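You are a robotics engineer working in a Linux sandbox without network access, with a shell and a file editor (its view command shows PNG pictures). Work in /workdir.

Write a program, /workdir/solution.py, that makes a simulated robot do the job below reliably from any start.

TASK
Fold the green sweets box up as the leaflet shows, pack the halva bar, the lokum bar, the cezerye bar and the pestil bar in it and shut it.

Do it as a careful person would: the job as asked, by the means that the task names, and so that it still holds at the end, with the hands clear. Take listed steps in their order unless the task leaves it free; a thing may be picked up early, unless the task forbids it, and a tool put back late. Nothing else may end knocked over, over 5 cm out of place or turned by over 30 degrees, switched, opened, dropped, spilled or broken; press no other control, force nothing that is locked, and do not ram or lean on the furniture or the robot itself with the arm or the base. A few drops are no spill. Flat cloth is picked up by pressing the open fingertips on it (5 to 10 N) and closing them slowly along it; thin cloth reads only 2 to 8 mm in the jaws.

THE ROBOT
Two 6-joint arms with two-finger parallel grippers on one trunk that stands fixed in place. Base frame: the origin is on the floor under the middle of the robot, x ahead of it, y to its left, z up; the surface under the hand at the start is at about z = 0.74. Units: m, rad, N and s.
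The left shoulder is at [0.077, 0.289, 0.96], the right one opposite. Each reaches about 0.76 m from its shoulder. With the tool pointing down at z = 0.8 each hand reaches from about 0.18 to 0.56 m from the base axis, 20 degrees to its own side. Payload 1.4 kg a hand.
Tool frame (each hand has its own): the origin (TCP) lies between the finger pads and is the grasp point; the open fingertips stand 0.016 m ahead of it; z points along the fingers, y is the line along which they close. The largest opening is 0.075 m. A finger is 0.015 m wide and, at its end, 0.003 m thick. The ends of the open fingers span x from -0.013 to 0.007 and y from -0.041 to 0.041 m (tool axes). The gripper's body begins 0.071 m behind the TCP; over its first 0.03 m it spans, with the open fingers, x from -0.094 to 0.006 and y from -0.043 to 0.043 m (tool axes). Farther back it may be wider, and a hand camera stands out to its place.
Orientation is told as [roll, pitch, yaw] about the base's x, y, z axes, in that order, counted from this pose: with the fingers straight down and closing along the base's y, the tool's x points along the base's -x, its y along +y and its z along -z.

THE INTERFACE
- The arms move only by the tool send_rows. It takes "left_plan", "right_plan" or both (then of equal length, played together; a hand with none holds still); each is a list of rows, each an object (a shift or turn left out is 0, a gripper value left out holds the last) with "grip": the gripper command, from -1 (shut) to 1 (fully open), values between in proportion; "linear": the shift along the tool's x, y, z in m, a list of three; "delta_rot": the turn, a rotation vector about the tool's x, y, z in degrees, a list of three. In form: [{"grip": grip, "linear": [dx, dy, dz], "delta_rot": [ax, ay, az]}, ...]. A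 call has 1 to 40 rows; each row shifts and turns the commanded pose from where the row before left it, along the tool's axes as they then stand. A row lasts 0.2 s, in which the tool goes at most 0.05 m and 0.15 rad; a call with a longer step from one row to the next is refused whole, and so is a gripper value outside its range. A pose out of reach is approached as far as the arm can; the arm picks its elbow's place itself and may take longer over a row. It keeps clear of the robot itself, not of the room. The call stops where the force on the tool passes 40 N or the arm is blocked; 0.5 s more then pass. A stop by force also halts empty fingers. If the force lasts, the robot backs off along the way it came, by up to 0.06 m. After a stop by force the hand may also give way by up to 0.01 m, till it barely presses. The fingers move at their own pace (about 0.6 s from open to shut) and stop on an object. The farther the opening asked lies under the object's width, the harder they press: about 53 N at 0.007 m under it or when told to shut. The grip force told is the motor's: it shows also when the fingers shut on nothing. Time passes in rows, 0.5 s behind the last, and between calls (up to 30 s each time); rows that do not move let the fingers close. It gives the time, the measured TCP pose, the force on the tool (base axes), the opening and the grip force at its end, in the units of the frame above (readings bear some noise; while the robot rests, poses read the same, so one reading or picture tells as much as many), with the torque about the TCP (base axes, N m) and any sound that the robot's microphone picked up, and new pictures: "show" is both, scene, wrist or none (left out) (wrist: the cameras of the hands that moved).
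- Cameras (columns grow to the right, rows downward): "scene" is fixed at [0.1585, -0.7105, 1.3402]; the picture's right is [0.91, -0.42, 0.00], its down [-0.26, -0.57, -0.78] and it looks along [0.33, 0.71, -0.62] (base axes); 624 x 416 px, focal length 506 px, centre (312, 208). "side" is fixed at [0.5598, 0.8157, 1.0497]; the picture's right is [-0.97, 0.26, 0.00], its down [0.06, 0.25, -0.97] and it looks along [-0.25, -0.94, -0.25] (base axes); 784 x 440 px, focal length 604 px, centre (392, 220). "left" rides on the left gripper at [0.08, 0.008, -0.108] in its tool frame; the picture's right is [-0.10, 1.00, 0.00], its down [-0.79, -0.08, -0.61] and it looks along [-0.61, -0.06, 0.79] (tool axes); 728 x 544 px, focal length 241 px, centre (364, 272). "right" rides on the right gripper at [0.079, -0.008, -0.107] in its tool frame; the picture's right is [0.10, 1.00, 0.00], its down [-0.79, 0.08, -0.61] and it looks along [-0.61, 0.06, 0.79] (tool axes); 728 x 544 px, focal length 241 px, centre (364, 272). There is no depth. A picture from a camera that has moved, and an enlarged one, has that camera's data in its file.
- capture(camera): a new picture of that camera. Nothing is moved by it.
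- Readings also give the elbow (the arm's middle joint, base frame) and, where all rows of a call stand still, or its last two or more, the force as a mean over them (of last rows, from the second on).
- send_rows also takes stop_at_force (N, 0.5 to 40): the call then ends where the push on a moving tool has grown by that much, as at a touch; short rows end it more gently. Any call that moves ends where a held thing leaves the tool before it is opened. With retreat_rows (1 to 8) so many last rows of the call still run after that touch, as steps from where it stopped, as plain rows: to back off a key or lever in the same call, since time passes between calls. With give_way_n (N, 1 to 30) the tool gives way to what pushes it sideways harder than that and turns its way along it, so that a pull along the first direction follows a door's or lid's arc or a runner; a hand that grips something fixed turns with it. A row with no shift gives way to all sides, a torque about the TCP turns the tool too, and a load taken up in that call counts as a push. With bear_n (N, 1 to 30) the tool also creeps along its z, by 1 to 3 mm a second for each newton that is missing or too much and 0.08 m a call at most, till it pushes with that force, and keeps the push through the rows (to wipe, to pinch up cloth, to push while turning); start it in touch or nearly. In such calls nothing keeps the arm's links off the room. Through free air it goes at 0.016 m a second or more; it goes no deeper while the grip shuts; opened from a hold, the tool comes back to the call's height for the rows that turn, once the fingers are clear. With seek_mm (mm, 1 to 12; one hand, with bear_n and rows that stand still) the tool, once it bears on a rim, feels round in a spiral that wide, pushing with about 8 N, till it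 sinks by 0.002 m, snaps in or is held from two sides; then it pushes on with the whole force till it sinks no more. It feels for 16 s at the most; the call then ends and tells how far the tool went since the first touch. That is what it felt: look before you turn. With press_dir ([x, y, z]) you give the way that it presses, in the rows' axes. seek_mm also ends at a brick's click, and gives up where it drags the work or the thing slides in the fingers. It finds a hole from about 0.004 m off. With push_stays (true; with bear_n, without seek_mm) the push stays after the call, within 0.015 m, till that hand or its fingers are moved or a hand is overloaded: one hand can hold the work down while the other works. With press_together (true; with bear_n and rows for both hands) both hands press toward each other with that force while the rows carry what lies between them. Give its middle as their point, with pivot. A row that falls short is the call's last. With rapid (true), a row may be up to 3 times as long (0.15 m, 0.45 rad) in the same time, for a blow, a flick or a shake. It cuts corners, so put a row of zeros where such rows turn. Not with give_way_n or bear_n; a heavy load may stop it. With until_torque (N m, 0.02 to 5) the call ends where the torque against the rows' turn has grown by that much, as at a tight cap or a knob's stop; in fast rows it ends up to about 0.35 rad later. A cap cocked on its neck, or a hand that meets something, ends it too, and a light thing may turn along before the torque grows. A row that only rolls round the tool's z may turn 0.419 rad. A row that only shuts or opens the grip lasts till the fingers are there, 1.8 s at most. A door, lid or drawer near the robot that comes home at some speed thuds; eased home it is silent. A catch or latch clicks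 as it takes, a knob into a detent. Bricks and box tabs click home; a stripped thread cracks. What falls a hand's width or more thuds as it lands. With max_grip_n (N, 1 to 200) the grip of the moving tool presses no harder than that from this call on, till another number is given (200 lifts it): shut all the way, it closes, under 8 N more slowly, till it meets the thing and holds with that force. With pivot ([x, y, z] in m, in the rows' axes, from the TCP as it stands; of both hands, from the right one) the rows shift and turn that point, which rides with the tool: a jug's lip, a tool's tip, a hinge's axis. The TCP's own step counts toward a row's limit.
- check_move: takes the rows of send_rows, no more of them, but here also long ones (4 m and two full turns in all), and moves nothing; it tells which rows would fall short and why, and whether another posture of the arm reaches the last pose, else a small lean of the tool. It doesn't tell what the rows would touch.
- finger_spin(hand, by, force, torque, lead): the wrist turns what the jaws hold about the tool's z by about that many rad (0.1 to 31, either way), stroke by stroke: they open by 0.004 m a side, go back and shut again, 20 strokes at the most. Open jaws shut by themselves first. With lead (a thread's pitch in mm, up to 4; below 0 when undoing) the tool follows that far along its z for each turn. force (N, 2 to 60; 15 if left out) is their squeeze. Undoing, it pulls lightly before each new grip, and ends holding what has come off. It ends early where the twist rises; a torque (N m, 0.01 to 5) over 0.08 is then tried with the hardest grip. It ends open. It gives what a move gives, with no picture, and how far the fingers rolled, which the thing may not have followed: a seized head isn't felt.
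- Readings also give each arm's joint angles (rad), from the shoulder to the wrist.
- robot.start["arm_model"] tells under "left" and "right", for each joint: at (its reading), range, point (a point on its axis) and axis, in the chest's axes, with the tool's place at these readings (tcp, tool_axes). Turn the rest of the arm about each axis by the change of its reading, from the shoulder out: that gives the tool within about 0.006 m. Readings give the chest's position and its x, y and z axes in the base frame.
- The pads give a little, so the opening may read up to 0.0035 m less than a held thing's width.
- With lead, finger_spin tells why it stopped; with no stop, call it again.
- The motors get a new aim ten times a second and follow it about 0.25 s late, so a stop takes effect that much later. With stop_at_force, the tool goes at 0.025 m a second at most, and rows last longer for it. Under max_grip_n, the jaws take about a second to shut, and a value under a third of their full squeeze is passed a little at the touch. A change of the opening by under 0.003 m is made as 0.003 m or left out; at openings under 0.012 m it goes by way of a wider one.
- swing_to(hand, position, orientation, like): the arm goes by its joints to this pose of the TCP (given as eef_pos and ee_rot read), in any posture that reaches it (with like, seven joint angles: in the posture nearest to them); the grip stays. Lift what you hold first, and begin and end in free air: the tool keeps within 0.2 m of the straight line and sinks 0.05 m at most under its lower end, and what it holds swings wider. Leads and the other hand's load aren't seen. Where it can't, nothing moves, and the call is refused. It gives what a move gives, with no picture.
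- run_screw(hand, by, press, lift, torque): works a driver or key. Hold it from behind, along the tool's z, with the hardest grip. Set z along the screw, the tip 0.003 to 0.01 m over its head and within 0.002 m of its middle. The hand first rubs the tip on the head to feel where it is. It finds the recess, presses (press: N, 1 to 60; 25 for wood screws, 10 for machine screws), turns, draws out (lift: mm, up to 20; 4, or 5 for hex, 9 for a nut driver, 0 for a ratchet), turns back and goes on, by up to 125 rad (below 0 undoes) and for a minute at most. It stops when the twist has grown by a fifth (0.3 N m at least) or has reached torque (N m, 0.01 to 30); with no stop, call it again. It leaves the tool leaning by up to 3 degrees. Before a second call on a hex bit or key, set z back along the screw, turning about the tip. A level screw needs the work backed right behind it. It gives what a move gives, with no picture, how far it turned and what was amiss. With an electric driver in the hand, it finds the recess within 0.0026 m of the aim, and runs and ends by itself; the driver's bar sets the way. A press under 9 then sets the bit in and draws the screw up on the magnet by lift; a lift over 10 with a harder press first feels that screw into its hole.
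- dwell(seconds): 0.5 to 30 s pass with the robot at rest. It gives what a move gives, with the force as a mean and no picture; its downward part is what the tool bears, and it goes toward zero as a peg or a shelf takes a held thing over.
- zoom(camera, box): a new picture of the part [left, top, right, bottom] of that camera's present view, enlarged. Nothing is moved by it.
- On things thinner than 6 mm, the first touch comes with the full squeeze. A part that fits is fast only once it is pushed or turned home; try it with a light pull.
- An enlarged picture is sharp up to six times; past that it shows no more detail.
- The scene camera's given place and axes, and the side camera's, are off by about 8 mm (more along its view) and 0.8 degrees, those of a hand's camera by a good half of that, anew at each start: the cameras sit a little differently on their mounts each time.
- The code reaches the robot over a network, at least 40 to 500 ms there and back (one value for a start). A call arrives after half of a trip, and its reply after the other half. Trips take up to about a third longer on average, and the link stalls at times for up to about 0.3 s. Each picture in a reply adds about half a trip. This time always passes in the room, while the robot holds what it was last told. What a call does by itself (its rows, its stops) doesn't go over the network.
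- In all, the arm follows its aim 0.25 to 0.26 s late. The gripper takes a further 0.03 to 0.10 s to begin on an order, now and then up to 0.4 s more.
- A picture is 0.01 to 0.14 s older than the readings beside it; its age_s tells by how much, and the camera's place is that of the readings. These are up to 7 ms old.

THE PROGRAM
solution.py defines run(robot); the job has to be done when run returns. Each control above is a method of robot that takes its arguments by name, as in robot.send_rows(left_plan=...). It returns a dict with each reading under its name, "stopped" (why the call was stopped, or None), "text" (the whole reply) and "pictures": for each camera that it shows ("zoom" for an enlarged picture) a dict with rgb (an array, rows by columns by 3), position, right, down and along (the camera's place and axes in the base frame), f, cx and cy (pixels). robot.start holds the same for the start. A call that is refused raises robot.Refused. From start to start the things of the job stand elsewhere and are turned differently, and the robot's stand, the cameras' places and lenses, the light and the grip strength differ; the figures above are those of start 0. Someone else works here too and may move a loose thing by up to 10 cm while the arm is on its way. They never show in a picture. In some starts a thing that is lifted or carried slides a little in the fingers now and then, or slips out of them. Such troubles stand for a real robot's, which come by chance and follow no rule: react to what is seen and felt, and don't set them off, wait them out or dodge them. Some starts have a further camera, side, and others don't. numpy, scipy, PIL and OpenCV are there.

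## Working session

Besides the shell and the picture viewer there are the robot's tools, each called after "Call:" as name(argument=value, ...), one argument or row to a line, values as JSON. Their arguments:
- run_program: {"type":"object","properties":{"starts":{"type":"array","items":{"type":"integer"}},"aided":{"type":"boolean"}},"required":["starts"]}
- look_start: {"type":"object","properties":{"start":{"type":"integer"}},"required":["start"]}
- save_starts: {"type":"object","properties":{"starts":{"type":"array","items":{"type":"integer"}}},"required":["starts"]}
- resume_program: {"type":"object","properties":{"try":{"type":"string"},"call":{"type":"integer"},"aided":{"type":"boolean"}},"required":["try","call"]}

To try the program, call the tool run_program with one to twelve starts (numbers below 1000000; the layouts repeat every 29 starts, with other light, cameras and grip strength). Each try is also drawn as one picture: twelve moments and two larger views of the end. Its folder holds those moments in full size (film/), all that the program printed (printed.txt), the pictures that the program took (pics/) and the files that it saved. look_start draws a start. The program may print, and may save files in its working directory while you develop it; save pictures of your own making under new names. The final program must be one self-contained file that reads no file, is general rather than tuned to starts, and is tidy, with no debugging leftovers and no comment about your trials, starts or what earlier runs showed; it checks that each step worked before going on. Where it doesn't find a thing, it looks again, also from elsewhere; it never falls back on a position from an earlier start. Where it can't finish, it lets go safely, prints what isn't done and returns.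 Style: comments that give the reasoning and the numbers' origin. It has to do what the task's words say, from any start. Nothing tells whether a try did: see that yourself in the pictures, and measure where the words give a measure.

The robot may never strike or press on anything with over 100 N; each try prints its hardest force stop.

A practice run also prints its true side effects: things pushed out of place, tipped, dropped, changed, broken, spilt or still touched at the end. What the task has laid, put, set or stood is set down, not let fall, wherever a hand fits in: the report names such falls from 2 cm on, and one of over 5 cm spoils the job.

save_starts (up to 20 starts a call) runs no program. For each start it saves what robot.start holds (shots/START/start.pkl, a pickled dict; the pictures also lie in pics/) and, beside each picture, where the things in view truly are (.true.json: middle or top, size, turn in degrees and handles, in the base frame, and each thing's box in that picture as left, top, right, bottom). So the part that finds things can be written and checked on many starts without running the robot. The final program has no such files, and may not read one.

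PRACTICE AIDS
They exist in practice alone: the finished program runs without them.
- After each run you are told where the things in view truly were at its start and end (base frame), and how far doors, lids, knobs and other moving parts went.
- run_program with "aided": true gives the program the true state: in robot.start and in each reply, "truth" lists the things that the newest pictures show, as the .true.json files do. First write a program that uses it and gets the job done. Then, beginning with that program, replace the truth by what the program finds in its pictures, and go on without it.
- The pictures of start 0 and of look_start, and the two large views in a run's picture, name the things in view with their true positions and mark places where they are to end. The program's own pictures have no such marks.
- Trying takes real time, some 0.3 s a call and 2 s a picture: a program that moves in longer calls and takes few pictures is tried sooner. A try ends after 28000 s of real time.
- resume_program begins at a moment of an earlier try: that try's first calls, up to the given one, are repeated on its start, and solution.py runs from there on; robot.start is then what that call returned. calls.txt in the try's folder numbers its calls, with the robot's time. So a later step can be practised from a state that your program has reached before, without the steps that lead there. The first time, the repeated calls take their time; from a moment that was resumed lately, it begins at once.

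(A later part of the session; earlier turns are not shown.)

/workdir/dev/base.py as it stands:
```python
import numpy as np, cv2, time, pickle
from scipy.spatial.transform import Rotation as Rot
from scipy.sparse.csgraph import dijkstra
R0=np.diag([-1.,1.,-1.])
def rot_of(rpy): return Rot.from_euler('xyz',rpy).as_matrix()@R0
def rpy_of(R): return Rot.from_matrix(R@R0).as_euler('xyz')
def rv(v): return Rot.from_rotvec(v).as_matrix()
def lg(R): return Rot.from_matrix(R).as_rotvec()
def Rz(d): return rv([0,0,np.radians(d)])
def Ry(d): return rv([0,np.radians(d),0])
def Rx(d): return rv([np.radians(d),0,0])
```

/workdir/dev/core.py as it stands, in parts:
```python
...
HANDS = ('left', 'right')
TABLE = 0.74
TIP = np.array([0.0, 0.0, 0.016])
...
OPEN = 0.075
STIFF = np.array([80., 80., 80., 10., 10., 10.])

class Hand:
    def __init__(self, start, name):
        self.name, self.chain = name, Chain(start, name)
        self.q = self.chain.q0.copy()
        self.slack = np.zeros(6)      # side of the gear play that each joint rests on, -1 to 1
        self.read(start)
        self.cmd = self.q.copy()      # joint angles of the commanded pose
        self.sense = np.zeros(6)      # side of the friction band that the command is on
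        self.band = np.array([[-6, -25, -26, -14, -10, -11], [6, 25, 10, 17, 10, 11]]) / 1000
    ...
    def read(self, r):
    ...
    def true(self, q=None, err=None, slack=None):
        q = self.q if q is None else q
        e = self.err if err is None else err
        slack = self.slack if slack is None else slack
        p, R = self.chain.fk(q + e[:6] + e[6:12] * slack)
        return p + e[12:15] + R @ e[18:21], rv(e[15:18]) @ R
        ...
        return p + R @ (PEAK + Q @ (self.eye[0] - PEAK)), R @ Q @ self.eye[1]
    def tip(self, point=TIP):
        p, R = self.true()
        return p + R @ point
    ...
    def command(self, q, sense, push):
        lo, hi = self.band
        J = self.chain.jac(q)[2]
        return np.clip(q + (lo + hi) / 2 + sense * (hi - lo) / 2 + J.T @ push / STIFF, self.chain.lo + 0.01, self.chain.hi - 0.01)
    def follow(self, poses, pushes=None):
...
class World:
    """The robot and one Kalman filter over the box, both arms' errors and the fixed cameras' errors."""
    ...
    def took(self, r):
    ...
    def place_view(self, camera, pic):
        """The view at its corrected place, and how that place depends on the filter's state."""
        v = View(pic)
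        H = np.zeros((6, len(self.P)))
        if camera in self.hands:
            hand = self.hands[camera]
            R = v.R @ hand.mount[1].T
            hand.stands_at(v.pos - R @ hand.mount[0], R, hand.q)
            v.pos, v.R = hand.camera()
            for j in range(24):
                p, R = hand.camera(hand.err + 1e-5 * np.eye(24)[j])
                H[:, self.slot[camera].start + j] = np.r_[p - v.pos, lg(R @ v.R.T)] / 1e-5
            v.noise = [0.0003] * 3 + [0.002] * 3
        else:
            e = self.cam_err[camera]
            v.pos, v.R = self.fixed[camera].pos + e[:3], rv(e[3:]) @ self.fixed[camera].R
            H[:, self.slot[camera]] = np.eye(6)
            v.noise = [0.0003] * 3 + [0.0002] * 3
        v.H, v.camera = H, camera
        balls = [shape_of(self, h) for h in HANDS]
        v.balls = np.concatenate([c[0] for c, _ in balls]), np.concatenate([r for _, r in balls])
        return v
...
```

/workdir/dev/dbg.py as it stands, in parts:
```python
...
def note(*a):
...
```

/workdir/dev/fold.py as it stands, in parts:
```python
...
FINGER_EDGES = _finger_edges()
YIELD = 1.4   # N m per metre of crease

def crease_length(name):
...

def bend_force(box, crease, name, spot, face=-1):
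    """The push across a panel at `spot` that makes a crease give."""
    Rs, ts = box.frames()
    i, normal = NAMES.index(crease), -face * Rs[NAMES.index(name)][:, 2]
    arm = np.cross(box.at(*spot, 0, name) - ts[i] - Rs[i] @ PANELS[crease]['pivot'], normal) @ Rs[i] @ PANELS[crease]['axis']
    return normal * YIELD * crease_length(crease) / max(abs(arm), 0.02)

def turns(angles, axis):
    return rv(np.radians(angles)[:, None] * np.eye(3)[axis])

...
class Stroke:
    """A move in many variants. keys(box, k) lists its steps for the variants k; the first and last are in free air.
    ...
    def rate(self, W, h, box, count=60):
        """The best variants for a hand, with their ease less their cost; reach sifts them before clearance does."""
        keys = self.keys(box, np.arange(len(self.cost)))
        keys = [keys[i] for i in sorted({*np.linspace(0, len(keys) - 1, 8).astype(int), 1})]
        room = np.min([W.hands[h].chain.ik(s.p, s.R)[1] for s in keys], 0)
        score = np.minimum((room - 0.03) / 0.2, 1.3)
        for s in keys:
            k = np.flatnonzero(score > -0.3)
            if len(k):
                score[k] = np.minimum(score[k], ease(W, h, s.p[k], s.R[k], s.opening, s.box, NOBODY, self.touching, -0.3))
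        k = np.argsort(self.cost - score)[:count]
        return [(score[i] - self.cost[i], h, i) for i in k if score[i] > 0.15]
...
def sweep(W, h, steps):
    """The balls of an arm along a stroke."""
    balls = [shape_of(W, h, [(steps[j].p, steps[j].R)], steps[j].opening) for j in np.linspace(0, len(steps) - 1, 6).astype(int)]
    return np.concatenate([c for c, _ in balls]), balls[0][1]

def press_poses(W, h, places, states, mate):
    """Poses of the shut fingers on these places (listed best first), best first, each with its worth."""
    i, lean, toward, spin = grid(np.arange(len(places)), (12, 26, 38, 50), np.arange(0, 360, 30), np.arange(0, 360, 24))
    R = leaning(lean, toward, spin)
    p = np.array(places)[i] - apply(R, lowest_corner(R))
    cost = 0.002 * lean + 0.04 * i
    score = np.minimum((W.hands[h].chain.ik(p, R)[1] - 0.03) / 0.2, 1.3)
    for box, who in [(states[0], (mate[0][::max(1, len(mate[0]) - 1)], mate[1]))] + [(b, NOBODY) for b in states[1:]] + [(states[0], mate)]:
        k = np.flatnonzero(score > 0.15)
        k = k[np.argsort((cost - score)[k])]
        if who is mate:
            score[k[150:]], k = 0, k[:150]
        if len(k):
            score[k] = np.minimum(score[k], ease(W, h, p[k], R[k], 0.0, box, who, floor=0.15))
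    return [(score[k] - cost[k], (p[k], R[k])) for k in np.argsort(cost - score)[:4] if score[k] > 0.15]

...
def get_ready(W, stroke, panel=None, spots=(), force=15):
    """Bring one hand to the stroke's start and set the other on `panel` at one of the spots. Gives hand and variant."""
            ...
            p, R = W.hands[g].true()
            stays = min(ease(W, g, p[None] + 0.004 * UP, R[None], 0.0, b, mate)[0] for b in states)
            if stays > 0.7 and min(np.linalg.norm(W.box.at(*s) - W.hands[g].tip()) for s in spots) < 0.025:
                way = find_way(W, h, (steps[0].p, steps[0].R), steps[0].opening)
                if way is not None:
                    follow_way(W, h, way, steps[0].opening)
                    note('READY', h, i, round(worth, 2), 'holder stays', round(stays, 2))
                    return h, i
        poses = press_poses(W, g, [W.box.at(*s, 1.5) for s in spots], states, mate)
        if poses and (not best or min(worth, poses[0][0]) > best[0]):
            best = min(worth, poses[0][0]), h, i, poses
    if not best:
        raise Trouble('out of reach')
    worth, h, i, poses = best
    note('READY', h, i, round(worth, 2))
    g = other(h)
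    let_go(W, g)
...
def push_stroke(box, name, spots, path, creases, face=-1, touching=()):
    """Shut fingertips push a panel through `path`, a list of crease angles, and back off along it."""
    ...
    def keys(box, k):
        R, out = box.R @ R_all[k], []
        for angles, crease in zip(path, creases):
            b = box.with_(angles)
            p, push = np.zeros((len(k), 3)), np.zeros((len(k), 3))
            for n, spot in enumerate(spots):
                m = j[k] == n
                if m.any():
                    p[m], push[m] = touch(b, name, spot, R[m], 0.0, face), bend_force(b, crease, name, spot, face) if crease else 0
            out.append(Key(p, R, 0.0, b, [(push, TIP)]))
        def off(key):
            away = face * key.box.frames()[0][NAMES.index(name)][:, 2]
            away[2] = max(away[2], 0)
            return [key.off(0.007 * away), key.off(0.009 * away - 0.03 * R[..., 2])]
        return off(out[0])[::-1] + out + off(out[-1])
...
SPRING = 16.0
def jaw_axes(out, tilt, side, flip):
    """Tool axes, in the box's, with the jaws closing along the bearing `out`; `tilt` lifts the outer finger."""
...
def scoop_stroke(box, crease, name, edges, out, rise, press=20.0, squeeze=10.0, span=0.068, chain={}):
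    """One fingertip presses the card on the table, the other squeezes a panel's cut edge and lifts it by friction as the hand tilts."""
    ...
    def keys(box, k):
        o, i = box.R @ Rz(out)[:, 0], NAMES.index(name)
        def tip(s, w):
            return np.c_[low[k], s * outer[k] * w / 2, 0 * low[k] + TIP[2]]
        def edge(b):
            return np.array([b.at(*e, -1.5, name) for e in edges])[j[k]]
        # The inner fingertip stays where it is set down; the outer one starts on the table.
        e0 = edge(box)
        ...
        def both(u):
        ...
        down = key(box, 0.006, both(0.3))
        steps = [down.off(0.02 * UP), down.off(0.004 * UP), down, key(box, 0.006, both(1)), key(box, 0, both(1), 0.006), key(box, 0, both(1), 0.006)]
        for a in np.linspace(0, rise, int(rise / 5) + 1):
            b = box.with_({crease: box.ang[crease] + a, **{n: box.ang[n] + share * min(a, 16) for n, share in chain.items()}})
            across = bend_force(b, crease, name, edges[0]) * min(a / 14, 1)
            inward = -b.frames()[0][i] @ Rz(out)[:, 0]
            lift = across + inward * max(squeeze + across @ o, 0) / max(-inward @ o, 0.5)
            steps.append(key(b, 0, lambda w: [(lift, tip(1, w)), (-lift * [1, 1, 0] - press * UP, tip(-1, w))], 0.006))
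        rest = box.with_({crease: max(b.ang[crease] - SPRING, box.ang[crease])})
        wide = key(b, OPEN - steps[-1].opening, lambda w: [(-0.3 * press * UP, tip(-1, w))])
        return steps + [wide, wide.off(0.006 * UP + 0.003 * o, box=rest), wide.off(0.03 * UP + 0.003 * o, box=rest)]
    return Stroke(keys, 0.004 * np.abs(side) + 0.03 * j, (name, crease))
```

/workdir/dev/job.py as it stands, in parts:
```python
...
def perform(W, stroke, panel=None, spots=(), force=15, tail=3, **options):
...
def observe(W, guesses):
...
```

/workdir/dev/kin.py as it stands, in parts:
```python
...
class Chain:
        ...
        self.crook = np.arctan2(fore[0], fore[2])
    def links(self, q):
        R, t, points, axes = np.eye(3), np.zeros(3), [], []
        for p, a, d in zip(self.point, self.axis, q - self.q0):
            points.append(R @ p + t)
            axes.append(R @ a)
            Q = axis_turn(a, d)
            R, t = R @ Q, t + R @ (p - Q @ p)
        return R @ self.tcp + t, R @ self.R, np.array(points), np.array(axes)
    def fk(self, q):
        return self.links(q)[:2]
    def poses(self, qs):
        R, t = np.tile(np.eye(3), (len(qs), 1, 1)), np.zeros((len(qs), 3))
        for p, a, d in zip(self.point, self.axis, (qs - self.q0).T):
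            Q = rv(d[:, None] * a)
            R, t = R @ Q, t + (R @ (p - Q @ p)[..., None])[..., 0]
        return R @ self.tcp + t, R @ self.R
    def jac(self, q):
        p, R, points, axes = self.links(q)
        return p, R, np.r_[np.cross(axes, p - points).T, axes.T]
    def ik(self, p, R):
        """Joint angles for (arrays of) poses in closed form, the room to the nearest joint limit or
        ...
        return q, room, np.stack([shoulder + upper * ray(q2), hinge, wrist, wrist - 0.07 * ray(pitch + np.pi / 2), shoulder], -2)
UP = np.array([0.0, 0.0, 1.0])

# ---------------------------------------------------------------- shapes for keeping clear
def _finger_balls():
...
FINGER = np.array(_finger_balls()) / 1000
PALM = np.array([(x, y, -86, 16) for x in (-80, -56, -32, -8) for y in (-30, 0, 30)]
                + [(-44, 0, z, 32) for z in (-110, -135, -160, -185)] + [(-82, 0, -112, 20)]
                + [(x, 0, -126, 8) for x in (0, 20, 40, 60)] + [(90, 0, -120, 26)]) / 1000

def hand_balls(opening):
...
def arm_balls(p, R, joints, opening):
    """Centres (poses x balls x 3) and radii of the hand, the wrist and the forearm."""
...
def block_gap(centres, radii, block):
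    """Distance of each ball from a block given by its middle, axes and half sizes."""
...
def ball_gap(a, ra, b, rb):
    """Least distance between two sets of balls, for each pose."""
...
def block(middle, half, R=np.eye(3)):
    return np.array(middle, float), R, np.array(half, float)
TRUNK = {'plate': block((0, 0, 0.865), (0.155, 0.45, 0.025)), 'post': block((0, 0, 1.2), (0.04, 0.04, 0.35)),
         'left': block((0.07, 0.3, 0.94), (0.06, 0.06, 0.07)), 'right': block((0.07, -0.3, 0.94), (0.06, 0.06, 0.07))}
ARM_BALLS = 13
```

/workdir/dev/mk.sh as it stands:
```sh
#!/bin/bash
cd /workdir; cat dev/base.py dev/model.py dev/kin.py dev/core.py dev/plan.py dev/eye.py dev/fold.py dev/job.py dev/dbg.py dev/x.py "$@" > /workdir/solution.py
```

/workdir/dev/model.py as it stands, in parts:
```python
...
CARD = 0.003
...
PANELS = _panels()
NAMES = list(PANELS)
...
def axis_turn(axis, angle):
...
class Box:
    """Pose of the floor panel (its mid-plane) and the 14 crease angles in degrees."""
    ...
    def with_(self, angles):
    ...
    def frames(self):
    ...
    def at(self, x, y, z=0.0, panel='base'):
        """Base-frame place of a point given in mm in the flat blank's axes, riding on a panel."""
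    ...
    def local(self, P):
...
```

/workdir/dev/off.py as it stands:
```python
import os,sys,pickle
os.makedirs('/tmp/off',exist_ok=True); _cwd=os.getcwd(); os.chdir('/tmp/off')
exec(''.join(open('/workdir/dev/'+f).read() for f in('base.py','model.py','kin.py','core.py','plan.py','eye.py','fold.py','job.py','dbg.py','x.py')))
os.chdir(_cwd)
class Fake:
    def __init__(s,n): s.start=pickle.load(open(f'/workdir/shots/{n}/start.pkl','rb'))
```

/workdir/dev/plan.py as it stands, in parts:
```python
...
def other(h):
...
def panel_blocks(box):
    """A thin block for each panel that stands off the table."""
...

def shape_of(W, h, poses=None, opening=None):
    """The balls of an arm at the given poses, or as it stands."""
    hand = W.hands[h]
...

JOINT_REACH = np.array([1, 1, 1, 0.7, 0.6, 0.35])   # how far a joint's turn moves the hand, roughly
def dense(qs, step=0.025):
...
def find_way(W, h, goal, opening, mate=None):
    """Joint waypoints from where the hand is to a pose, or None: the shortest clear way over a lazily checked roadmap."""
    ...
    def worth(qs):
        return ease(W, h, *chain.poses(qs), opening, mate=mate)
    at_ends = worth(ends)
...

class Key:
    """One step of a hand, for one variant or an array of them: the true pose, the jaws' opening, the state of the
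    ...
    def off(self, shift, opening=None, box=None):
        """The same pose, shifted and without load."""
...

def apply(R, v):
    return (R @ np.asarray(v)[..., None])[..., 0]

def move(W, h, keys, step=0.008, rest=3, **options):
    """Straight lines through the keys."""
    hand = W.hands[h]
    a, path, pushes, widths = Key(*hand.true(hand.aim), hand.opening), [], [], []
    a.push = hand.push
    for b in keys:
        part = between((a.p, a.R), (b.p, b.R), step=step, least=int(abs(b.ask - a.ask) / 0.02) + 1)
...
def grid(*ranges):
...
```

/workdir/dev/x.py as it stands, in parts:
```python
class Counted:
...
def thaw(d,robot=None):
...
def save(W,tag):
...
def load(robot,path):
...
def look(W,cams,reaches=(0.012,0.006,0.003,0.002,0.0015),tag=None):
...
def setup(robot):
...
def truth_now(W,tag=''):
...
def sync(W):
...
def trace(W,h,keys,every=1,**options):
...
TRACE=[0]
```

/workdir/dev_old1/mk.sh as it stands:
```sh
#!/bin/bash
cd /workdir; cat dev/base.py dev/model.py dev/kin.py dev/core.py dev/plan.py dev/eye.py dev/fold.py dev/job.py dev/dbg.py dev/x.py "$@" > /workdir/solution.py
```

```bash
cd /workdir; python3 - <<'E'
s=open('dev/kin.py').read()
a=s.index("    def links(self, q):"); b=s.index("    def ik(self, p, R):")
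s=s[:a]+'''    def links(self, q):
        """The tool's place and axes, and a point on each joint's axis and that axis, for (arrays of) joint angles."""
        R, t, points, axes = np.tile(np.eye(3), q.shape[:-1] + (1, 1)), np.zeros(q.shape[:-1] + (3,)), [], []
        for j, (p, a) in enumerate(zip(self.point, self.axis)):
            points.append(R @ p + t)
            axes.append(R @ a)
            Q = axis_turn(a, (q - self.q0)[..., j, None, None])
            R, t = R @ Q, t + apply(R, p - Q @ p)
        return R @ self.tcp + t, R @ self.R, np.stack(points, -2), np.stack(axes, -2)
    def fk(self, q):
        return self.links(q)[:2]
    def jac(self, q):
        p, R, points, axes = self.links(q)
        return p, R, np.concatenate([np.cross(axes, p[..., None, :] - points), axes], -1).swapaxes(-1, -2)
    def loaded(self, q, push):
        """The command at which the soft joints, standing at q, exert a force and torque."""
        return q + apply(self.jac(q)[2].swapaxes(-1, -2), push) / STIFF
'''+s[b:]
s=s.replace("UP = np.array([0.0, 0.0, 1.0])\n","UP = np.array([0.0, 0.0, 1.0])\nSTIFF = np.array([80., 80., 80., 10., 10., 10.])\n")
s=s.replace("[(90, 0, -120, 26)]","[(90, 0, -120, 21)]").replace("(x, y, -86, 16) for","(x, y, -88, 19) for")
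s=s.replace("TRUNK = {'plate': block((0, 0, 0.865), (0.155, 0.45, 0.025)),","TRUNK = {'plate': block((0, 0, 0.835), (0.155, 0.45, 0.048)), 'column': block((0, 0, 0.4), (0.137, 0.16, 0.4)),")
open('dev/kin.py','w').write(s)
s=open('dev/base.py').read()
s+='''def apply(R, v): return (R @ np.asarray(v)[..., None])[..., 0]
'''
open('dev/base.py','w').write(s)
s=open('dev/core.py').read()
s=s.replace("STIFF = np.array([80., 80., 80., 10., 10., 10.])\n","")
s=s.replace("""        J = self.chain.jac(q)[2]
        return np.clip(q + (lo + hi) / 2 + sense * (hi - lo) / 2 + J.T @ push / STIFF,""","""        return np.clip(self.chain.loaded(q, push) + (lo + hi) / 2 + sense * (hi - lo) / 2,""")
open('dev/core.py','w').write(s)
s=open('dev/plan.py').read()
s=s.replace("chain.poses(","chain.fk(")
s=s.replace('''def apply(R, v):
    return (R @ np.asarray(v)[..., None])[..., 0]

''','')
a=s.index("def shape_of("); b=s.index("JOINT_REACH =")
s=s[:a]+'''def shape_of(W, h, keys=None):
    """The balls of an arm at these keys, or as it stands; under load also where it is commanded to be."""
    hand, balls = W.hands[h], []
    for s in keys or [hand.key()]:
        poses = [(s.p, s.R)] + [hand.chain.fk(hand.chain.loaded(hand.chain.ik(s.p, s.R)[0], s.push))] * int(np.abs(s.push).max() > 6)
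        p, R = map(np.array, zip(*poses))
        c, r = arm_balls(p, R, hand.chain.ik(p, R)[2], s.opening)
        balls.append(c)
    return np.concatenate(balls), r
NOBODY = np.zeros((0, 1, 3)), np.zeros(1)

def eased(x):
    return np.minimum(x, 1 + 0.1 * (np.minimum(x, 4) - 1))

def ease(W, h, p, R, opening, box=None, mate=None, touching=(), floor=-1.0, push=None, room_counts=True):
    """How well each pose suits: 1 and more is roomy, under 0 it is out of reach or meets something.
    The fingers may meet the panels and things named in `touching`; poses under `floor` aren't worked out further."""
    chain = W.hands[h].chain
    q, room, joints = chain.ik(p, R)
    score = eased((room - 0.03) / 0.2 if room_counts else (room + 0.05) / 0.05)
    k = np.flatnonzero(score > floor)
    if len(k) == 0:
        return score
    c, r = arm_balls(p[k], R[k], joints[k], opening)
    depth = np.r_[TIP[2] - hand_balls(opening)[:, 2], [1] * ARM_BALLS]
    # The margin wanted grows from the fingertips, whose place is known best, to the body of the hand.
    margin = np.clip(0.003 + 0.1 * depth, 0, 0.012)
    gap = np.where((depth > 0.02) & room_counts, c[..., 2] - r - TABLE - CARD, 1)
    low, high = c.min((0, 1)) - 0.09, c.max((0, 1)) + 0.09
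    for name, b in ({**TRUNK, **W.things, **panel_blocks(box or W.box)} if room_counts else TRUNK).items():
        size = np.abs(b[1]) @ b[2]
        if np.all(b[0] + size > low) and np.all(b[0] - size < high):
            counts = depth > 0.045 if name in touching else depth < 1 if name == h else True
            gap = np.minimum(gap, np.where(counts, block_gap(c, r, b) - 0.003 * (name in TRUNK), 1))
    score[k] = np.minimum(score[k], eased((gap / margin).min(1)))
    mc, mr = mate = shape_of(W, other(h)) if mate is None else mate
    body = depth > 0.06
    for one in mc:
        near = score[k] > floor
        if near.any():
            # The robot itself refuses to go on at up to 8 mm between the bodies of its arms.
            gap = np.minimum(ball_gap(c[near][:, body], r[body], one[None], mr) - 0.006, ball_gap(c[near][:, ~body][:, ::3], r[~body][::3], one[None], mr) - 0.004)
            score[k[near]] = np.minimum(score[k[near]], eased(gap / 0.014))
    k = np.flatnonzero(score > floor)
    if push is not None and len(k) and np.abs(push).max() > 3:
        # The robot also keeps the commanded pose, which lies beyond a pressing hand, clear of itself.
        aim = chain.fk(chain.loaded(q[k], np.broadcast_to(push, q.shape)[k]))
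        score[k] = np.minimum(score[k], ease(W, h, *aim, opening, mate=mate, floor=floor, room_counts=False))
    return score

'''+s[b:]
a=s.index("class Key:"); b=s.index("def move(")
key=s[a:b]; s=s[:a]+s[b:]
s=s.replace("""    a, path, pushes, widths = Key(*hand.true(hand.aim), hand.opening), [], [], []
    a.push = hand.push
""","""    a, path, pushes, widths = hand.key(hand.aim), [], [], []
""")
open('dev/plan.py','w').write(s)
s=open('dev/core.py').read()
s=s.replace("class Hand:",key+"class Hand:")
s=s.replace("    def tip(self, point=TIP):","""    def key(self, q=None):
        s = Key(*self.true(q), self.width, ask=self.opening)
        s.push = self.push
        return s
    def tip(self, point=TIP):""")
s=s.replace("balls = [shape_of(self, h) for h in HANDS]","balls = [shape_of(self, h) for h in HANDS]")
open('dev/core.py','w').write(s)
s=open('dev/fold.py').read()
s=s.replace("s.box, NOBODY, self.touching, -0.3))","s.box, NOBODY, self.touching, -0.3, s.push[k]))")
a=s.index("    balls = [shape_of(W, h, [(steps[j].p"); b=s.index("def press_poses")
s=s[:a]+"    return shape_of(W, h, [steps[j] for j in np.linspace(0, len(steps) - 1, 6).astype(int)])\n\n"+s[b:]
s=s.replace("def press_poses(W, h, places, states, mate):","def press_poses(W, h, places, states, mate, force):").replace("0.0, box, who, floor=0.15))","0.0, box, who, floor=0.15, push=np.r_[-force * UP, 0, 0, 0] * (box is states[0])))").replace("for s in spots], states, mate)","for s in spots], states, mate, force)")
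s=s.replace("both(1), 0.006), key(box, 0, both(1), 0.006)]","both(1), 0.012), key(box, 0, both(1), 0.012)]").replace("tip(-1, w))], 0.006))","tip(-1, w))], 0.014))")
s+='''
def pinch_stroke(box, name, spots, out, target, lever=0.040):
    """The jaws shut on a panel that stands at a slant, so that it rises between them, and turn it on about its crease.
    The twist presses the panel that it hangs on against the table, so no second hand is needed."""
    j, side, flip = grid(np.arange(len(spots)), np.arange(-40, 41, 8), (90, -90))
    outer = np.sign(jaw_axes(out, 0, side, flip)[..., 1] @ Rz(out)[:, 0])
    low = 0.0005 - 0.0055 * np.clip(jaw_axes(out, 0, side, flip)[:, 2, 0] * 10, -1, 1)
    def keys(box, k):
        o, a0 = box.R @ Rz(out)[:, 0], box.ang[name]
        hinge = np.array([box.at(*s, 0, name) for s in spots])[j[k]]
        def tip(s, w):
            return np.c_[low[k], s * outer[k] * w / 2, 0 * low[k] + TIP[2]]
        def axes(tilt):
            return box.R @ jaw_axes(out, tilt, side[k], flip[k])
        foot = hinge + CARD / 2 * UP - 0.004 * o
        def closing(w, a, force, tilt=0):
            R = axes(tilt)
            return Key(foot - apply(R, tip(-1, w)), R, w, box.with_({name: a}), [(-force * UP, tip(-1, w))])
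        wide = min(OPEN, 0.012 + 0.047 * np.cos(np.radians(min(a0, 70))))
        first = closing(wide, a0, 0)
        steps = [first.off(0.05 * UP), first.off(0.006 * UP), closing(wide, a0, 4), closing(wide, a0, 12)]
        for w in np.linspace(wide, 0.008, 8)[1:]:
            steps.append(closing(w, max(a0, np.degrees(np.arccos(min((w - 0.006) / 0.045, 1)))), 12))
        twist = YIELD * crease_length(name) * np.cross(o, UP)
        for a in [*np.linspace(90, target + SPRING, 4), target + SPRING / 2, target]:
            R = axes(a - 90)
            s = Key(hinge + 0.002 * UP - apply(R, tip(0, 0)), R, CARD, box.with_({name: a}), [(-4 * UP, tip(0, 0))], 0.0)
            s.push[:, 3:] += twist * (1 if len(steps) < 15 else (a - target) / SPRING)
            steps.append(s)
        free = Key(s.p + 0.003 * UP, s.R, 0.02, s.box)
        return steps + [free, free.off(-0.05 * s.R[..., 2])]
    return Stroke(keys, 0.004 * np.abs(side) + 0.03 * j, (name,))
'''
open('dev/fold.py','w').write(s)
E
cat > dev/e17.py <<'E'
def run(robot):
    try: run2(robot)
    except Exception:
        import traceback; note(traceback.format_exc()[-900:])
def run2(robot):
    W=setup(robot); TRACE[0]=2
    W.things['leaflet']=block((0.66,-0.115,0.873),(0.21,0.0965,0.133),Rz(-100))
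    for t,s,G in (('+',1,10),('-',-1,12)):
        n='side'+t
        for k in range(3):
            a=W.box.ang[n]
            if a>30: break
            note('SCOOP',n,G)
            stroke=scoop_stroke(W.box,n,n,[(s*141.5,y) for y in(0,-25,25,-45,45)],90-90*s,34 if a<3 else 52-a,20,G)
            perform(W,stroke,max_grip_n=G); observe(W,{n:(a+15,8)})
        save(W,n)
        note('PINCH')
        perform(W,pinch_stroke(W.box,n,[(s*96.5,y) for y in(0,-25,25,-45,45)],90-90*s,90),max_grip_n=25); observe(W,{n:(90,8)})
E
dev/mk.sh dev/e17.py; cat > /tmp/t.py <<'E'
exec(open('/workdir/dev/off.py').read())
W=World(Fake(20)); W.box=Box((0.354,-0.071,0.7415),Rz(0))
W.things['leaflet']=block((0.66,-0.115,0.873),(0.21,0.0965,0.133),Rz(-100))
for s,n in((1,'side+'),(-1,'side-')):
  for a in (0,16,36):
    W.box.ang[n]=a
    st=scoop_stroke(W.box,n,n,[(s*141.5,y) for y in(0,-25,25,-45,45)],90-90*s,34,20,10) if a<30 else pinch_stroke(W.box,n,[(s*96.5,y) for y in(0,-25,25,-45,45)],90-90*s,90)
    t=time.time();print(n,a,[[(round(x[0],2),int(x[2])) for x in st.rate(W,h,W.box)[:2]] for h in HANDS],time.time()-t)
for k in st.steps(W.box,10): print(W.box.local(k.p+k.R@TIP).round(1),np.round(k.R[:,2],2),round(k.opening,4),round(k.ask,4),k.push.round(2),round(k.box.ang[n]))
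print(find_way(W,'left',(k.p,k.R),0.02)); W.place_view('left',W.robot.start['pictures']['left'])
E
python3 /tmp/t.py
```

```text
side+ 0 [[(np.float64(0.84), 1), (np.float64(0.8), 45)], [(np.float64(1.01), 10), (np.float64(0.93), 30)]] 0.09496355056762695
side+ 16 [[(np.float64(0.86), 1), (np.float64(0.82), 45)], [(np.float64(1.02), 10), (np.float64(0.95), 30)]] 0.10393548011779785
side+ 36 [[(np.float64(0.42), 3), (np.float64(0.37), 49)], [(np.float64(1.01), 10), (np.float64(0.72), 56)]] 0.06995582580566406
side- 0 [[(np.float64(0.28), 32), (np.float64(0.12), 52)], [(np.float64(0.66), 17), (np.float64(0.65), 39)]] 0.10585761070251465
side- 16 [[(np.float64(0.58), 52), (np.float64(0.46), 10)], [(np.float64(0.81), 39), (np.float64(0.79), 17)]] 0.12235903739929199
side- 36 [[(np.float64(1.01), 10), (np.float64(0.97), 12)], [(np.float64(1.01), 11), (np.float64(0.98), 33)]] 0.11723113059997559
[-117.5   -0.5   51.5] [ 0.  0. -1.] 0.05 0.05 [0. 0. 0. 0. 0. 0.] 36
[-117.5   -0.5    7.5] [ 0.  0. -1.] 0.05 0.05 [0. 0. 0. 0. 0. 0.] 36
[-117.5   -0.5    1.5] [ 0.  0. -1.] 0.05 0.05 [ 0.   0.  -4.  -0.   0.1  0. ] 36
[-117.5   -0.5    1.5] [ 0.  0. -1.] 0.05 0.05 [  0.     0.   -12.    -0.01   0.3    0.  ] 36
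[-114.5   -0.5    1.5] [ 0.  0. -1.] 0.044 0.044 [  0.     0.   -12.    -0.01   0.26   0.  ] 36
[-111.5   -0.5    1.5] [ 0.  0. -1.] 0.038 0.038 [  0.     0.   -12.    -0.01   0.23   0.  ] 45
[-108.5   -0.5    1.5] [ 0.  0. -1.] 0.032 0.032 [  0.     0.   -12.    -0.01   0.19   0.  ] 55
[-105.5   -0.5    1.5] [ 0.  0. -1.] 0.026 0.026 [  0.     0.   -12.    -0.01   0.16   0.  ] 64
[-102.5   -0.5    1.5] [ 0.  0. -1.] 0.02 0.02 [  0.     0.   -12.    -0.01   0.12   0.  ] 72
[-99.5  -0.5   1.5] [ 0.  0. -1.] 0.014 0.014 [  0.     0.   -12.    -0.01   0.08   0.  ] 80
[-96.5  -0.5   1.5] [ 0.  0. -1.] 0.008 0.008 [  0.     0.   -12.    -0.01   0.05   0.  ] 87
[-96.5  -0.5   2. ] [ 0.  0. -1.] 0.003 0.0 [ 0.    0.   -4.   -0.    0.18  0.  ] 90
[-96.5  -0.5   2. ] [-0.09  0.   -1.  ] 0.003 0.0 [ 0.    0.   -4.   -0.    0.17  0.  ] 95
[-96.5  -0.5   2. ] [-0.19  0.   -0.98] 0.003 0.0 [ 0.    0.   -4.   -0.    0.16  0.  ] 101
[-96.5  -0.5   2. ] [-0.28  0.   -0.96] 0.003 0.0 [ 0.    0.   -4.   -0.    0.16  0.  ] 106
[-96.5  -0.5   2. ] [-0.14  0.   -0.99] 0.003 0.0 [ 0.    0.   -4.   -0.    0.08  0.  ] 98
[-96.5  -0.5   2. ] [ 0.  0. -1.] 0.003 0.0 [ 0.  0. -4. -0.  0.  0.] 90
[-96.5  -0.5   5. ] [ 0.  0. -1.] 0.02 0.02 [0. 0. 0. 0. 0. 0.] 90
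[-96.5  -0.5  55. ] [ 0.  0. -1.] 0.02 0.02 [0. 0. 0. 0. 0. 0.] 90
None
```

```bash
cd /workdir; python3 - <<'E'
s=open('dev/fold.py').read()
s=s.replace("""        foot = hinge + CARD / 2 * UP - 0.004 * o
""","""        foot = hinge + CARD / 2 * UP - 0.008 * o
""").replace("wide = min(OPEN, 0.012 + 0.047","wide = min(OPEN, 0.017 + 0.047").replace("np.linspace(wide, 0.008, 8)","np.linspace(wide, 0.012, 8)").replace("(w - 0.006) / 0.045","(w - 0.01) / 0.045")
open('dev/fold.py','w').write(s)
E
dev/mk.sh dev/e17.py; cat > dev/last.sh <<'E'
#!/bin/bash
ls -d /workdir/runs/* | tail -${1:-1}
E
chmod +x dev/last.sh
```

```text
(no output)
```

Call:
run_program(
  starts=[20],
  aided=true,
)

```text
start 20: the program ran to its end; ended at 93 s after 102 calls; force stops 0; side effects: none; picture: runs/030_start20/film.png
truly, at the start (base frame, m): green sweets box middle [0.354, -0.071, 0.741], turned 0.0 degrees; halva bar middle [0.273, 0.258, 0.749], turned -1.0 degrees; green sweets box inside top [0.354, -0.069, 0.743], turned 0.0 degrees; lokum bar middle [0.446, 0.293, 0.749], turned 77.0 degrees; cezerye bar middle [0.25, -0.302, 0.749], turned -4.0 degrees; pestil bar middle [0.401, -0.289, 0.749], turned -174.0 degrees; green sweets box inner wall middle [0.354, -0.212, 0.741], turned to 0.0 degrees (shut 90.0, open 0.0); green sweets box wall top middle [0.354, -0.186, 0.741], turned to -0.0 degrees (shut 90.0, open 0.0); green sweets box front wall middle [0.354, -0.16, 0.741], turned to -0.0 degrees (shut 90.0, open 0.0); green sweets box left front ear middle [0.235, -0.163, 0.741], turned to -0.0 degrees (shut 90.0, open 0.0); green sweets box left lid wing middle [0.245, 0.105, 0.741], turned to 0.0 degrees (shut 90.0, open 0.0); green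 sweets box left back ear middle [0.235, 0.018, 0.741], turned to 0.0 degrees (shut 90.0, open 0.0); green sweets box lid middle [0.354, 0.102, 0.741], turned to -0.0 degrees (shut 90.0, open 0.0); green sweets box back wall middle [0.354, 0.018, 0.741], turned to -0.0 degrees (shut 90.0, open 0.0); green sweets box right front ear middle [0.473, -0.163, 0.741], turned to -0.0 degrees (shut 90.0, open 0.0); green sweets box left side middle [0.235, -0.071, 0.741], turned to 0.0 degrees (shut 90.0, open 0.0)
truly, at the end (base frame, m): green sweets box middle [0.336, -0.071, 0.742], turned -1.0 degrees; halva bar middle [0.273, 0.258, 0.749], turned -1.0 degrees; green sweets box inside top [0.336, -0.07, 0.743], turned -1.0 degrees; lokum bar middle [0.446, 0.293, 0.749], turned 77.0 degrees; cezerye bar middle [0.25, -0.302, 0.749], turned -4.0 degrees; pestil bar middle [0.401, -0.289, 0.749], turned -174.0 degrees; green sweets box right side middle [0.447, -0.072, 0.759], turned to 50.3 degrees (shut 90.0, open 0.0); green sweets box right back ear middle [0.448, 0.016, 0.759], turned to 0.0 degrees (shut 90.0, open 0.0); green sweets box right front ear middle [0.446, -0.164, 0.759], turned to -0.0 degrees (shut 90.0, open 0.0); green sweets box back wall middle [0.337, 0.018, 0.741], turned to -0.0 degrees (shut 90.0, open 0.0); green sweets box right lid wing middle [0.447, 0.104, 0.742], turned to 0.0 degrees (shut 90.0, open 0.0); leaflet middle [0.621, -0.108, 0.873], turned -100.0 degrees; green sweets box front wall middle [0.335, -0.161, 0.742], turned to 0.0 degrees (shut 90.0, open 0.0); green sweets box wall top middle [0.335, -0.186, 0.742], turned to -0.0 degrees (shut 90.0, open 0.0); green sweets box lid middle [0.338, 0.102, 0.741], turned to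 0.0 degrees (shut 90.0, open 0.0); green sweets box inner wall middle [0.335, -0.212, 0.742], turned to 0.0 degrees (shut 90.0, open 0.0)
truly, parts that move: green sweets box inner wall turns from 90 (shut) to 0 (open) degrees: 0 at the start, 0 to 0 on the way, 0 at the end; green sweets box wall top turns from 90 (shut) to 0 (open) degrees: -0 at the start, -0 to -0 on the way, -0 at the end; green sweets box front wall turns from 90 (shut) to 0 (open) degrees: -0 at the start, -0 to -0 on the way, 0 at the end; green sweets box left front ear turns from 90 (shut) to 0 (open) degrees: -0 at the start, -0 to -0 on the way, -0 at the end; green sweets box left lid wing turns from 90 (shut) to 0 (open) degrees: 0 at the start, 0 to 0 on the way, 0 at the end; green sweets box left back ear turns from 90 (shut) to 0 (open) degrees: 0 at the start, 0 to 0 on the way, 0 at the end; green sweets box lid turns from 90 (shut) to 0 (open) degrees: -0 at the start, -0 to -0 on the way, 0 at the end; green sweets box back wall turns from 90 (shut) to 0 (open) degrees: -0 at the start, -0.1 to -0 on the way, -0 at the end
```

```bash
cd /workdir; R=$(dev/last.sh); cat $R/log.txt | sed 's/\.0\b//g; s/, / /g' | cut -c1-175
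```

```text
SCOOP side+ 10
READY right 100 0.81
look 5 right (162 182) off [3 -2 -0] 0 
   s 0 tips [146.6 48.3 0.7] [71.8 47.8 4.7] w 74.9 74 G 0.1 lag [1 3 2] [1 -1 -0] push [0 0 0] F [-4 -2 -4]  box [-3 2] 0
   s 1 tips [144.5 49.2 -3.3] [70 49.1 -0.2] w 74.6 74 G 0 lag [3 3 3] [1 0 -0] push [0 0 -20] F [1 2 -23]  box [-3 2] 0
   s 2 tips [140.8 49.2 -1.9] [72.4 49.2 0.8] w 68.4 56 G 9.8 lag [1 2 1] [1 0 -0] push [0 0 -20] F [-4 -2 -19]  box [-2 2] 0
   s 3 tips [141.1 49.5 3.4] [73 49.4 1.9] w 68.2 54 G 9.3 lag [0 2 1] [0 0 -0] push [0 0 -19] F [-6 -1 -18] side+ 6 box [-2 2] 0
   s 4 tips [138.7 49.6 12.8] [73.5 49.7 2.3] w 66.1 53 G 7.9 lag [0 1 -0] [0 0 0] push [0 0 -19] F [-4 -1 -16] side+ 17 box [-2 2] 0
   s 5 tips [123.8 49.6 15.7] [74.1 49.5 2] w 51.6 52 G 0.1 lag [6 1 3] [0 -1 0] push [0 0 -21] F [-2 -2 -17] side+ 5 box [-1 2] 0
   s 6 tips [145.9 48.8 29.1] [75.8 49 3.9] w 74.5 75 G 0 lag [-2 2 -1] [0 -0 0] push [0 0 -6] F [6 4 -7] side+ 5 box [-1 2] 0
   s 7 tips [148.7 50 56] [78.6 49.8 30.4] w 74.6 75 G 0.1 lag [-2 1 2] [0 -0 -0] push [0 0 0] F [1 0 3] side+ 5 box [-1 2] 0
look 22 left right scene side (880 958) off [5 -3 -1] 0 
  now side+ 5.1
SCOOP side+ 10
READY right 100 0.82
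look 27 right (153 173) off [4 -4 -1] 0 
   s 8 tips [147.8 51.7 3] [73.3 51.4 6.3] w 74.6 74 G 0 lag [-0 -1 0] [-0 0 -0] push [0 0 0] F [2 2 -2]  box [-4 4] 0
   s 9 tips [145.9 51.8 -3.5] [71.8 51.1 -0.4] w 74.2 74 G 0.1 lag [1 0 3] [1 0 -1] push [0 0 -20] F [1 -1 -24]  box [-4 4] 0
   s 10 tips [140 53.5 -2.6] [73 52.9 -0.1] w 67 56 G 9.7 lag [1 -3 2] [0 0 -1] push [0 0 -20] F [-3 -2 -17]  box [-2 4] 0
   s 11 tips [139.9 53.7 0.8] [73.3 53.1 -0.1] w 66.6 54 G 9 lag [0 -2 2] [-0 0 -1] push [0 0 -20] F [-5 -3 -17] side+ 10 box [-2 4] 0
   s 12 tips [137.2 53.8 9.1] [76.7 53.8 0.5] w 61.1 53 G 7.3 lag [-1 -3 2] [-0 0 -0] push [0 0 -20] F [-4 -4 -16] side+ 20 box [-3 4] 0
   s 13 tips [132.7 54.2 14.8] [78.7 54.2 0.4] w 55.8 51 G 7.2 lag [-1 -3 3] [-1 0 -0] push [0 0 -21] F [-4 -1 -16] side+ 27 box [-4 4] 0
   s 14 tips [126.8 52.2 17.8] [77.8 52.3 -1.3] w 52.6 50 G 6.9 lag [0 -1 6] [-1 -0 -0] push [0 0 -24] F [-4 -2 -17] side+ 35 box [-5 4] 0
   s 15 tips [122.3 52.2 20.8] [79 52.3 -2.4] w 49.2 47 G 6.4 lag [-1 -1 8] [-1 -1 -0] push [0 0 -26] F [-5 -2 -20] side+ 42 box [-5 4] 0
   s 16 tips [143.8 48.7 43] [77.9 48.5 7.2] w 75 75 G 0.1 lag [-2 3 1] [0 -0 0] push [0 0 0] F [-2 -1 3] side+ 17 box [-8 3] 0
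   s 17 tips [143.9 48.9 67.4] [78.1 48.8 31.4] w 75 75 G 0.1 lag [-2 2 1] [0 -0 -0] push [0 0 0] F [-1 -2 3] side+ 17 box [-8 3] 0
look 48 left right scene side (868 956) off [4 -3 -1] 0 
  now side+ 15.8
SCOOP side+ 10
READY right 54 0.95
look 53 right (152 187) off [4 -5 -1] 0 
   s 18 tips [147.4 25.8 3.6] [72.4 25.4 6.8] w 75 74 G 0.2 lag [-1 0 -1] [-0 -0 -0] push [0 0 0] F [-1 -1 -2]  box [-4 5] 0
   s 19 tips [145.5 26 -4.4] [71 25.7 -1.2] w 74.5 74 G 0 lag [1 -0 3] [0 0 -0] push [0 0 -20] F [3 -1 -22]  box [-4 5] 0
   s 20 tips [139.9 28.1 -3.5] [73.7 27.6 -0.8] w 66.2 56 G 10.4 lag [-1 -2 3] [0 0 -0] push [0 0 -20] F [-6 -4 -17]  box [-2 5] 0
   s 21 tips [138.6 28.1 -0.7] [72.8 27.8 -1.8] w 65.8 53 G 6.7 lag [-1 -3 2] [-0 0 -0] push [0 0 -22] F [-4 -3 -19] side+ 22 box [-2 5] 0
   s 22 tips [135.8 27.9 7.2] [72.4 27.9 -1.1] w 64 52 G 9.2 lag [1 -3 3] [-0 0 -0] push [0 0 -22] F [-4 -2 -18] side+ 33 box [-2 5] 0
   s 23 tips [131.3 28.1 13.5] [71.7 28 -1.2] w 61.4 50 G 6.3 lag [2 -3 3] [-1 -0 -0] push [0 0 -24] F [-3 -1 -20] side+ 44 box [-2 5] 0
   s 24 tips [124.7 26.7 17.1] [70.4 26.6 -2.5] w 57.7 47 G 6.9 lag [3 -1 5] [-1 -1 -0] push [0 0 -26] F [-2 0 -21] side+ 53 box [-2 5] 0
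   s 25 tips [147.9 30.2 37.6] [78.4 29.9 10.9] w 74.5 75 G 0 lag [-3 -4 -4] [-0 1 -0] push [0 0 0] F [-1 -2 2] side+ 24 box [-3 5] 0
   s 26 tips [146.4 26.8 56.3] [76.5 26.3 30.5] w 74.5 75 G 0.1 lag [-1 -1 1] [0 -0 -0] push [0 0 0] F [0 -1 4] side+ 24 box [-3 5] 0
look 72 left right scene side (885 965) off [4 -4 -1] 0 
  now side+ 22
SAVE side+ call 75 t 67.3
PINCH
READY right 56 0.67
look 78 right (187 207) off [4 -4 -1] 0 
   s 27 tips [148.2 31.5 6.6] [88.7 31.4 6.7] w 59.5 61 G 0.1 lag [0 -1 2] [-0 -0 -0] push [0 0 0] F [-1 -1 -2] side+ 24 box [-4 4] 0
   s 28 tips [147.4 30.9 0.8] [87.9 30.7 1] w 59.5 61 G 0 lag [1 0 1] [0 -0 -0] push [0 0 -12] F [-4 -4 -17] side+ 24 box [-4 4] 0
   s 29 tips [136.2 32.8 0.8] [89.2 32.6 0.7] w 47 47 G 1.3 lag [-1 -2 1] [-1 0 -0] push [0 0 -12] F [-7 -3 -10] side+ 25 box [-4 4] 0
   s 30 tips [132.3 34.2 3.8] [96.9 34.2 2.8] w 35.4 33 G 11.8 lag [-10 -3 -1] [-1 2 0] push [0 0 -12] F [-7 -3 -9] side+ 29 box [-6 4] 0
   s 31 tips [127.1 34.3 10.8] [102.7 34.5 9.4] w 24.5 19 G 18.1 lag [-17 -3 -8] [-1 3 0] push [0 0 -12] F [-6 -0 -11] side+ 40 box [-6 4] 0
   s 32 tips [118.8 33.1 17.7] [104.2 33.2 17.1] w 14.6 0 G 25.3 lag [-16 -3 -15] [-1 3 1] push [0 0 -4] F [-1 -0 -12] side+ 55 box [-6 4] 0
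   s 33 tips [107.2 33.8 26.7] [97.7 33.9 24.6] w 9.7 0 G 23 lag [-6 -3 -23] [-1 2 1] push [0 0 -4] F [-2 -2 -11] side+ 78 box [-6 4] 0
   s 34 tips [103 35.7 17.6] [100.5 35.8 17.2] w 2.5 0 G 23.8 lag [-5 -5 -15] [0 1 0] push [0 0 -4] F [7 3 -11] side+ 98 box [4 9] 0
   s 35 tips [110.8 34.1 13.2] [90.8 34.1 12.9] w 20 20 G 0.5 lag [-4 -3 -7] [-0 1 0] push [0 0 0] F [4 2 2] side+ 60 box [-12 6] 1
   s 36 tips [106.4 24.9 52.7] [86.4 24.8 52.8] w 20 20 G 0.2 lag [0 -1 3] [0 -0 -0] push [0 0 0] F [2 -0 4] side+ 50 box [-21 5] 0
look 99 left right scene side (753 1014) off [4 -4 -1] 1 side+ 61/50
  now side+ 50.3
SCOOP side- 12
Traceback (most recent call last):
  File "solution.py" line 1203 in run
    try: run2(robot)
         ~~~~^^^^^^^
  File "solution.py" line 1216 in run2
    perform(W,stroke,max_grip_n=G); observe(W,{n:(a+15,8)})
    ~~~~~~~^^^^^^^^^^^^^^^^^^^^^^^
  File "solution.py" line 1074 in perform
    h i = get_ready(W stroke panel spots force)
           ~~~~~~~~~^^^^^^^^^^^^^^^^^^^^^^^^^^^^^^^^
  File "solution.py" line 955 in get_ready
    raise Trouble('out of reach')
<run_path>.Trouble: out of reach
```

```bash
cd /workdir; python3 - <<'E'
s=open('dev/fold.py').read()
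a=s.index("def bend_force"); b=s.index("def turns")
s=s[:a]+'''def keeps(peak):
    """The angle that a crease keeps after it has been bent this far."""
    return np.maximum(0.54 * (peak - 11), 0)

def bend_torque(rest, angle, crease):
    return CREASE * crease_length(crease) * (angle - max(rest, keeps(angle)))

def bend_force(rest, box, crease, name, spot, face=-1):
    """The push across a panel at `spot` that holds a crease as in `box`, when it rests as in `rest`."""
    Rs, ts = box.frames()
    i, normal = NAMES.index(crease), -face * Rs[NAMES.index(name)][:, 2]
    arm = np.cross(box.at(*spot, 0, name) - ts[i] - Rs[i] @ PANELS[crease]['pivot'], normal) @ Rs[i] @ PANELS[crease]['axis']
    return normal * abs(bend_torque(rest.ang[crease], box.ang[crease], crease)) / max(abs(arm), 0.02)

'''+s[b:]
s=s.replace("YIELD = 1.4   # N m per metre of crease","CREASE = 0.06   # N m per metre of crease and degree")
s=s.replace("bend_force(b, crease, name, spot, face) if crease","bend_force(rest, b, crease, name, spot, face) if crease")
s=s.replace("""        for angles, crease in zip(path, creases):
            b = box.with_(angles)
""","""        rest = box
        for angles, crease in zip(path, creases):
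            b = box.with_(angles)
            rest = rest.with_({n: max(rest.ang[n], keeps(a)) for n, a in angles.items()})
""")
s=s.replace("across = bend_force(b, crease, name, edges[0]) * min(a / 14, 1)","across = bend_force(box, b, crease, name, edges[0])")
s=s.replace("max(b.ang[crease] - SPRING, box.ang[crease])","max(keeps(b.ang[crease]), box.ang[crease])")
s=s[:s.index("def pinch_stroke")]
open('dev/fold.py','w').write(s)
s=open('dev/x.py').read()
s+='''def load_look(robot,path,n):
    return thaw(pickle.load(open(path,'rb'))[0],Counted(robot,n))
def run(robot):
    try: run2(robot)
    except Exception:
        import traceback; note(''.join(l for l in traceback.format_exc().splitlines(True) if '^^' not in l)[-500:])
'''
open('dev/x.py','w').write(s)
E
cat > dev/e19.py <<'E'
def run2(robot):
    W=load_look(robot,'/workdir/runs/030_start20/look_0099.pkl',102); observe(W,{'side+':(50,5)})
    n='side+'
    for peak,T in((110,0),(110,30),(135,0),(160,0),(175,0)):
        a0=W.box.ang[n]; up=np.linspace(a0,peak,6); down=np.linspace(peak,max(keeps(peak),a0)-3,5)[1:]
        st=push_stroke(W.box,n,[(134,y) for y in(0,-35,35)],[{n:a} for a in[*up,*down]],[n]*10)
        h,i=get_ready(W,st,'base',[(-40,0),(-40,30),(-40,-30),(0,0),(-70,0)],15); look(W,[h]); sync(W)
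        ks=st.steps(W.box,i); note('PEAK',peak,T,'plan',np.round(up))
        trace(W,h,ks[:8],2,max_grip_n=200)
        if T: W.took(W.robot.dwell(seconds=T)); truth_now(W,'dwelt')
        trace(W,h,ks[8:],3); observe(W,{n:(keeps(peak),8)}); save(W,f'p{peak}')
E
dev/mk.sh dev/e19.py; cat > dev/lg.sh <<'E'
#!/bin/bash
cat ${1:-$(/workdir/dev/last.sh)}/log.txt | sed 's/\.0\b//g; s/, / /g' | cut -c1-${2:-175}
E
chmod +x dev/lg.sh; cat > /tmp/t.py <<'E'
exec(open('/workdir/dev/off.py').read())
W=thaw(pickle.load(open('/workdir/runs/030_start20/look_0099.pkl','rb'))[0]); n='side+'; W.box.ang[n]=50; W.box.pos[0]=0.34
for peak in(110,175):
    a0=W.box.ang[n]; up=np.linspace(a0,peak,6); down=np.linspace(peak,max(keeps(peak),a0)-3,5)[1:]
    st=push_stroke(W.box,n,[(134,y) for y in(0,-35,35)],[{n:a} for a in[*up,*down]],[n]*10)
    o=[st.rate(W,h,W.box)[:1] for h in HANDS]; print(o)
for k in st.steps(W.box,o[1][0][2]): print(W.box.local(k.p+k.R@TIP).round(1),np.round(k.R[:,2],2),k.push.round(2),round(k.box.ang[n]))
E
python3 /tmp/t.py
```

```text
[[(np.float64(0.7985888164678947), 'left', np.int64(243))], [(np.float64(0.9205355554242551), 'right', np.int64(117))]]
[[(np.float64(0.7985888164678947), 'left', np.int64(243))], [(np.float64(0.9207121752773291), 'right', np.int64(117))]]
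[143.4  -2.1  42.1] [ 0.12  0.07 -0.99] [0. 0. 0. 0. 0. 0.] 50
[145.5  -0.   12.4] [ 0.12  0.07 -0.99] [0. 0. 0. 0. 0. 0.] 50
[140.1  -0.   12.4] [ 0.12  0.07 -0.99] [0. 0. 0. 0. 0. 0.] 50
[118.2   0.   33. ] [ 0.12  0.07 -0.99] [-4.88 -0.01  1.31  0.    0.07  0.01] 75
[97.1  0.  38.2] [ 0.12  0.07 -0.99] [-9.94 -0.03 -1.75 -0.    0.16  0.01] 100
[79.   0.  33.5] [ 0.12  0.07 -0.99] [-10.49  -0.03  -7.35  -0.01   0.18   0.01] 125
[65.9 -0.  21.9] [ 0.12  0.07 -0.99] [ -7.57  -0.02 -13.1   -0.01   0.15   0.01] 150
[59.3 -0.   5.3] [ 0.12  0.07 -0.99] [ -1.52  -0.   -17.39  -0.02   0.06   0.  ] 175
[64.8 -0.  20.4] [ 0.12  0.07 -0.99] [ -5.95  -0.02 -11.49  -0.01   0.12   0.01] 153
[75.8 -0.  31.7] [ 0.12  0.07 -0.99] [-6.43 -0.02 -5.45 -0.01  0.11  0.01] 130
[90.7 -0.  37.5] [ 0.12  0.07 -0.99] [-3.72 -0.01 -1.2  -0.    0.06  0.  ] 108
[109.2  -0.   36.6] [ 0.12  0.07 -0.99] [-0.6  -0.    0.05  0.    0.01  0.  ] 86
[116.2   0.   36.6] [ 0.12  0.07 -0.99] [0. 0. 0. 0. 0. 0.] 86
[114.5  -2.1  66.3] [ 0.12  0.07 -0.99] [0. 0. 0. 0. 0. 0.] 86
```

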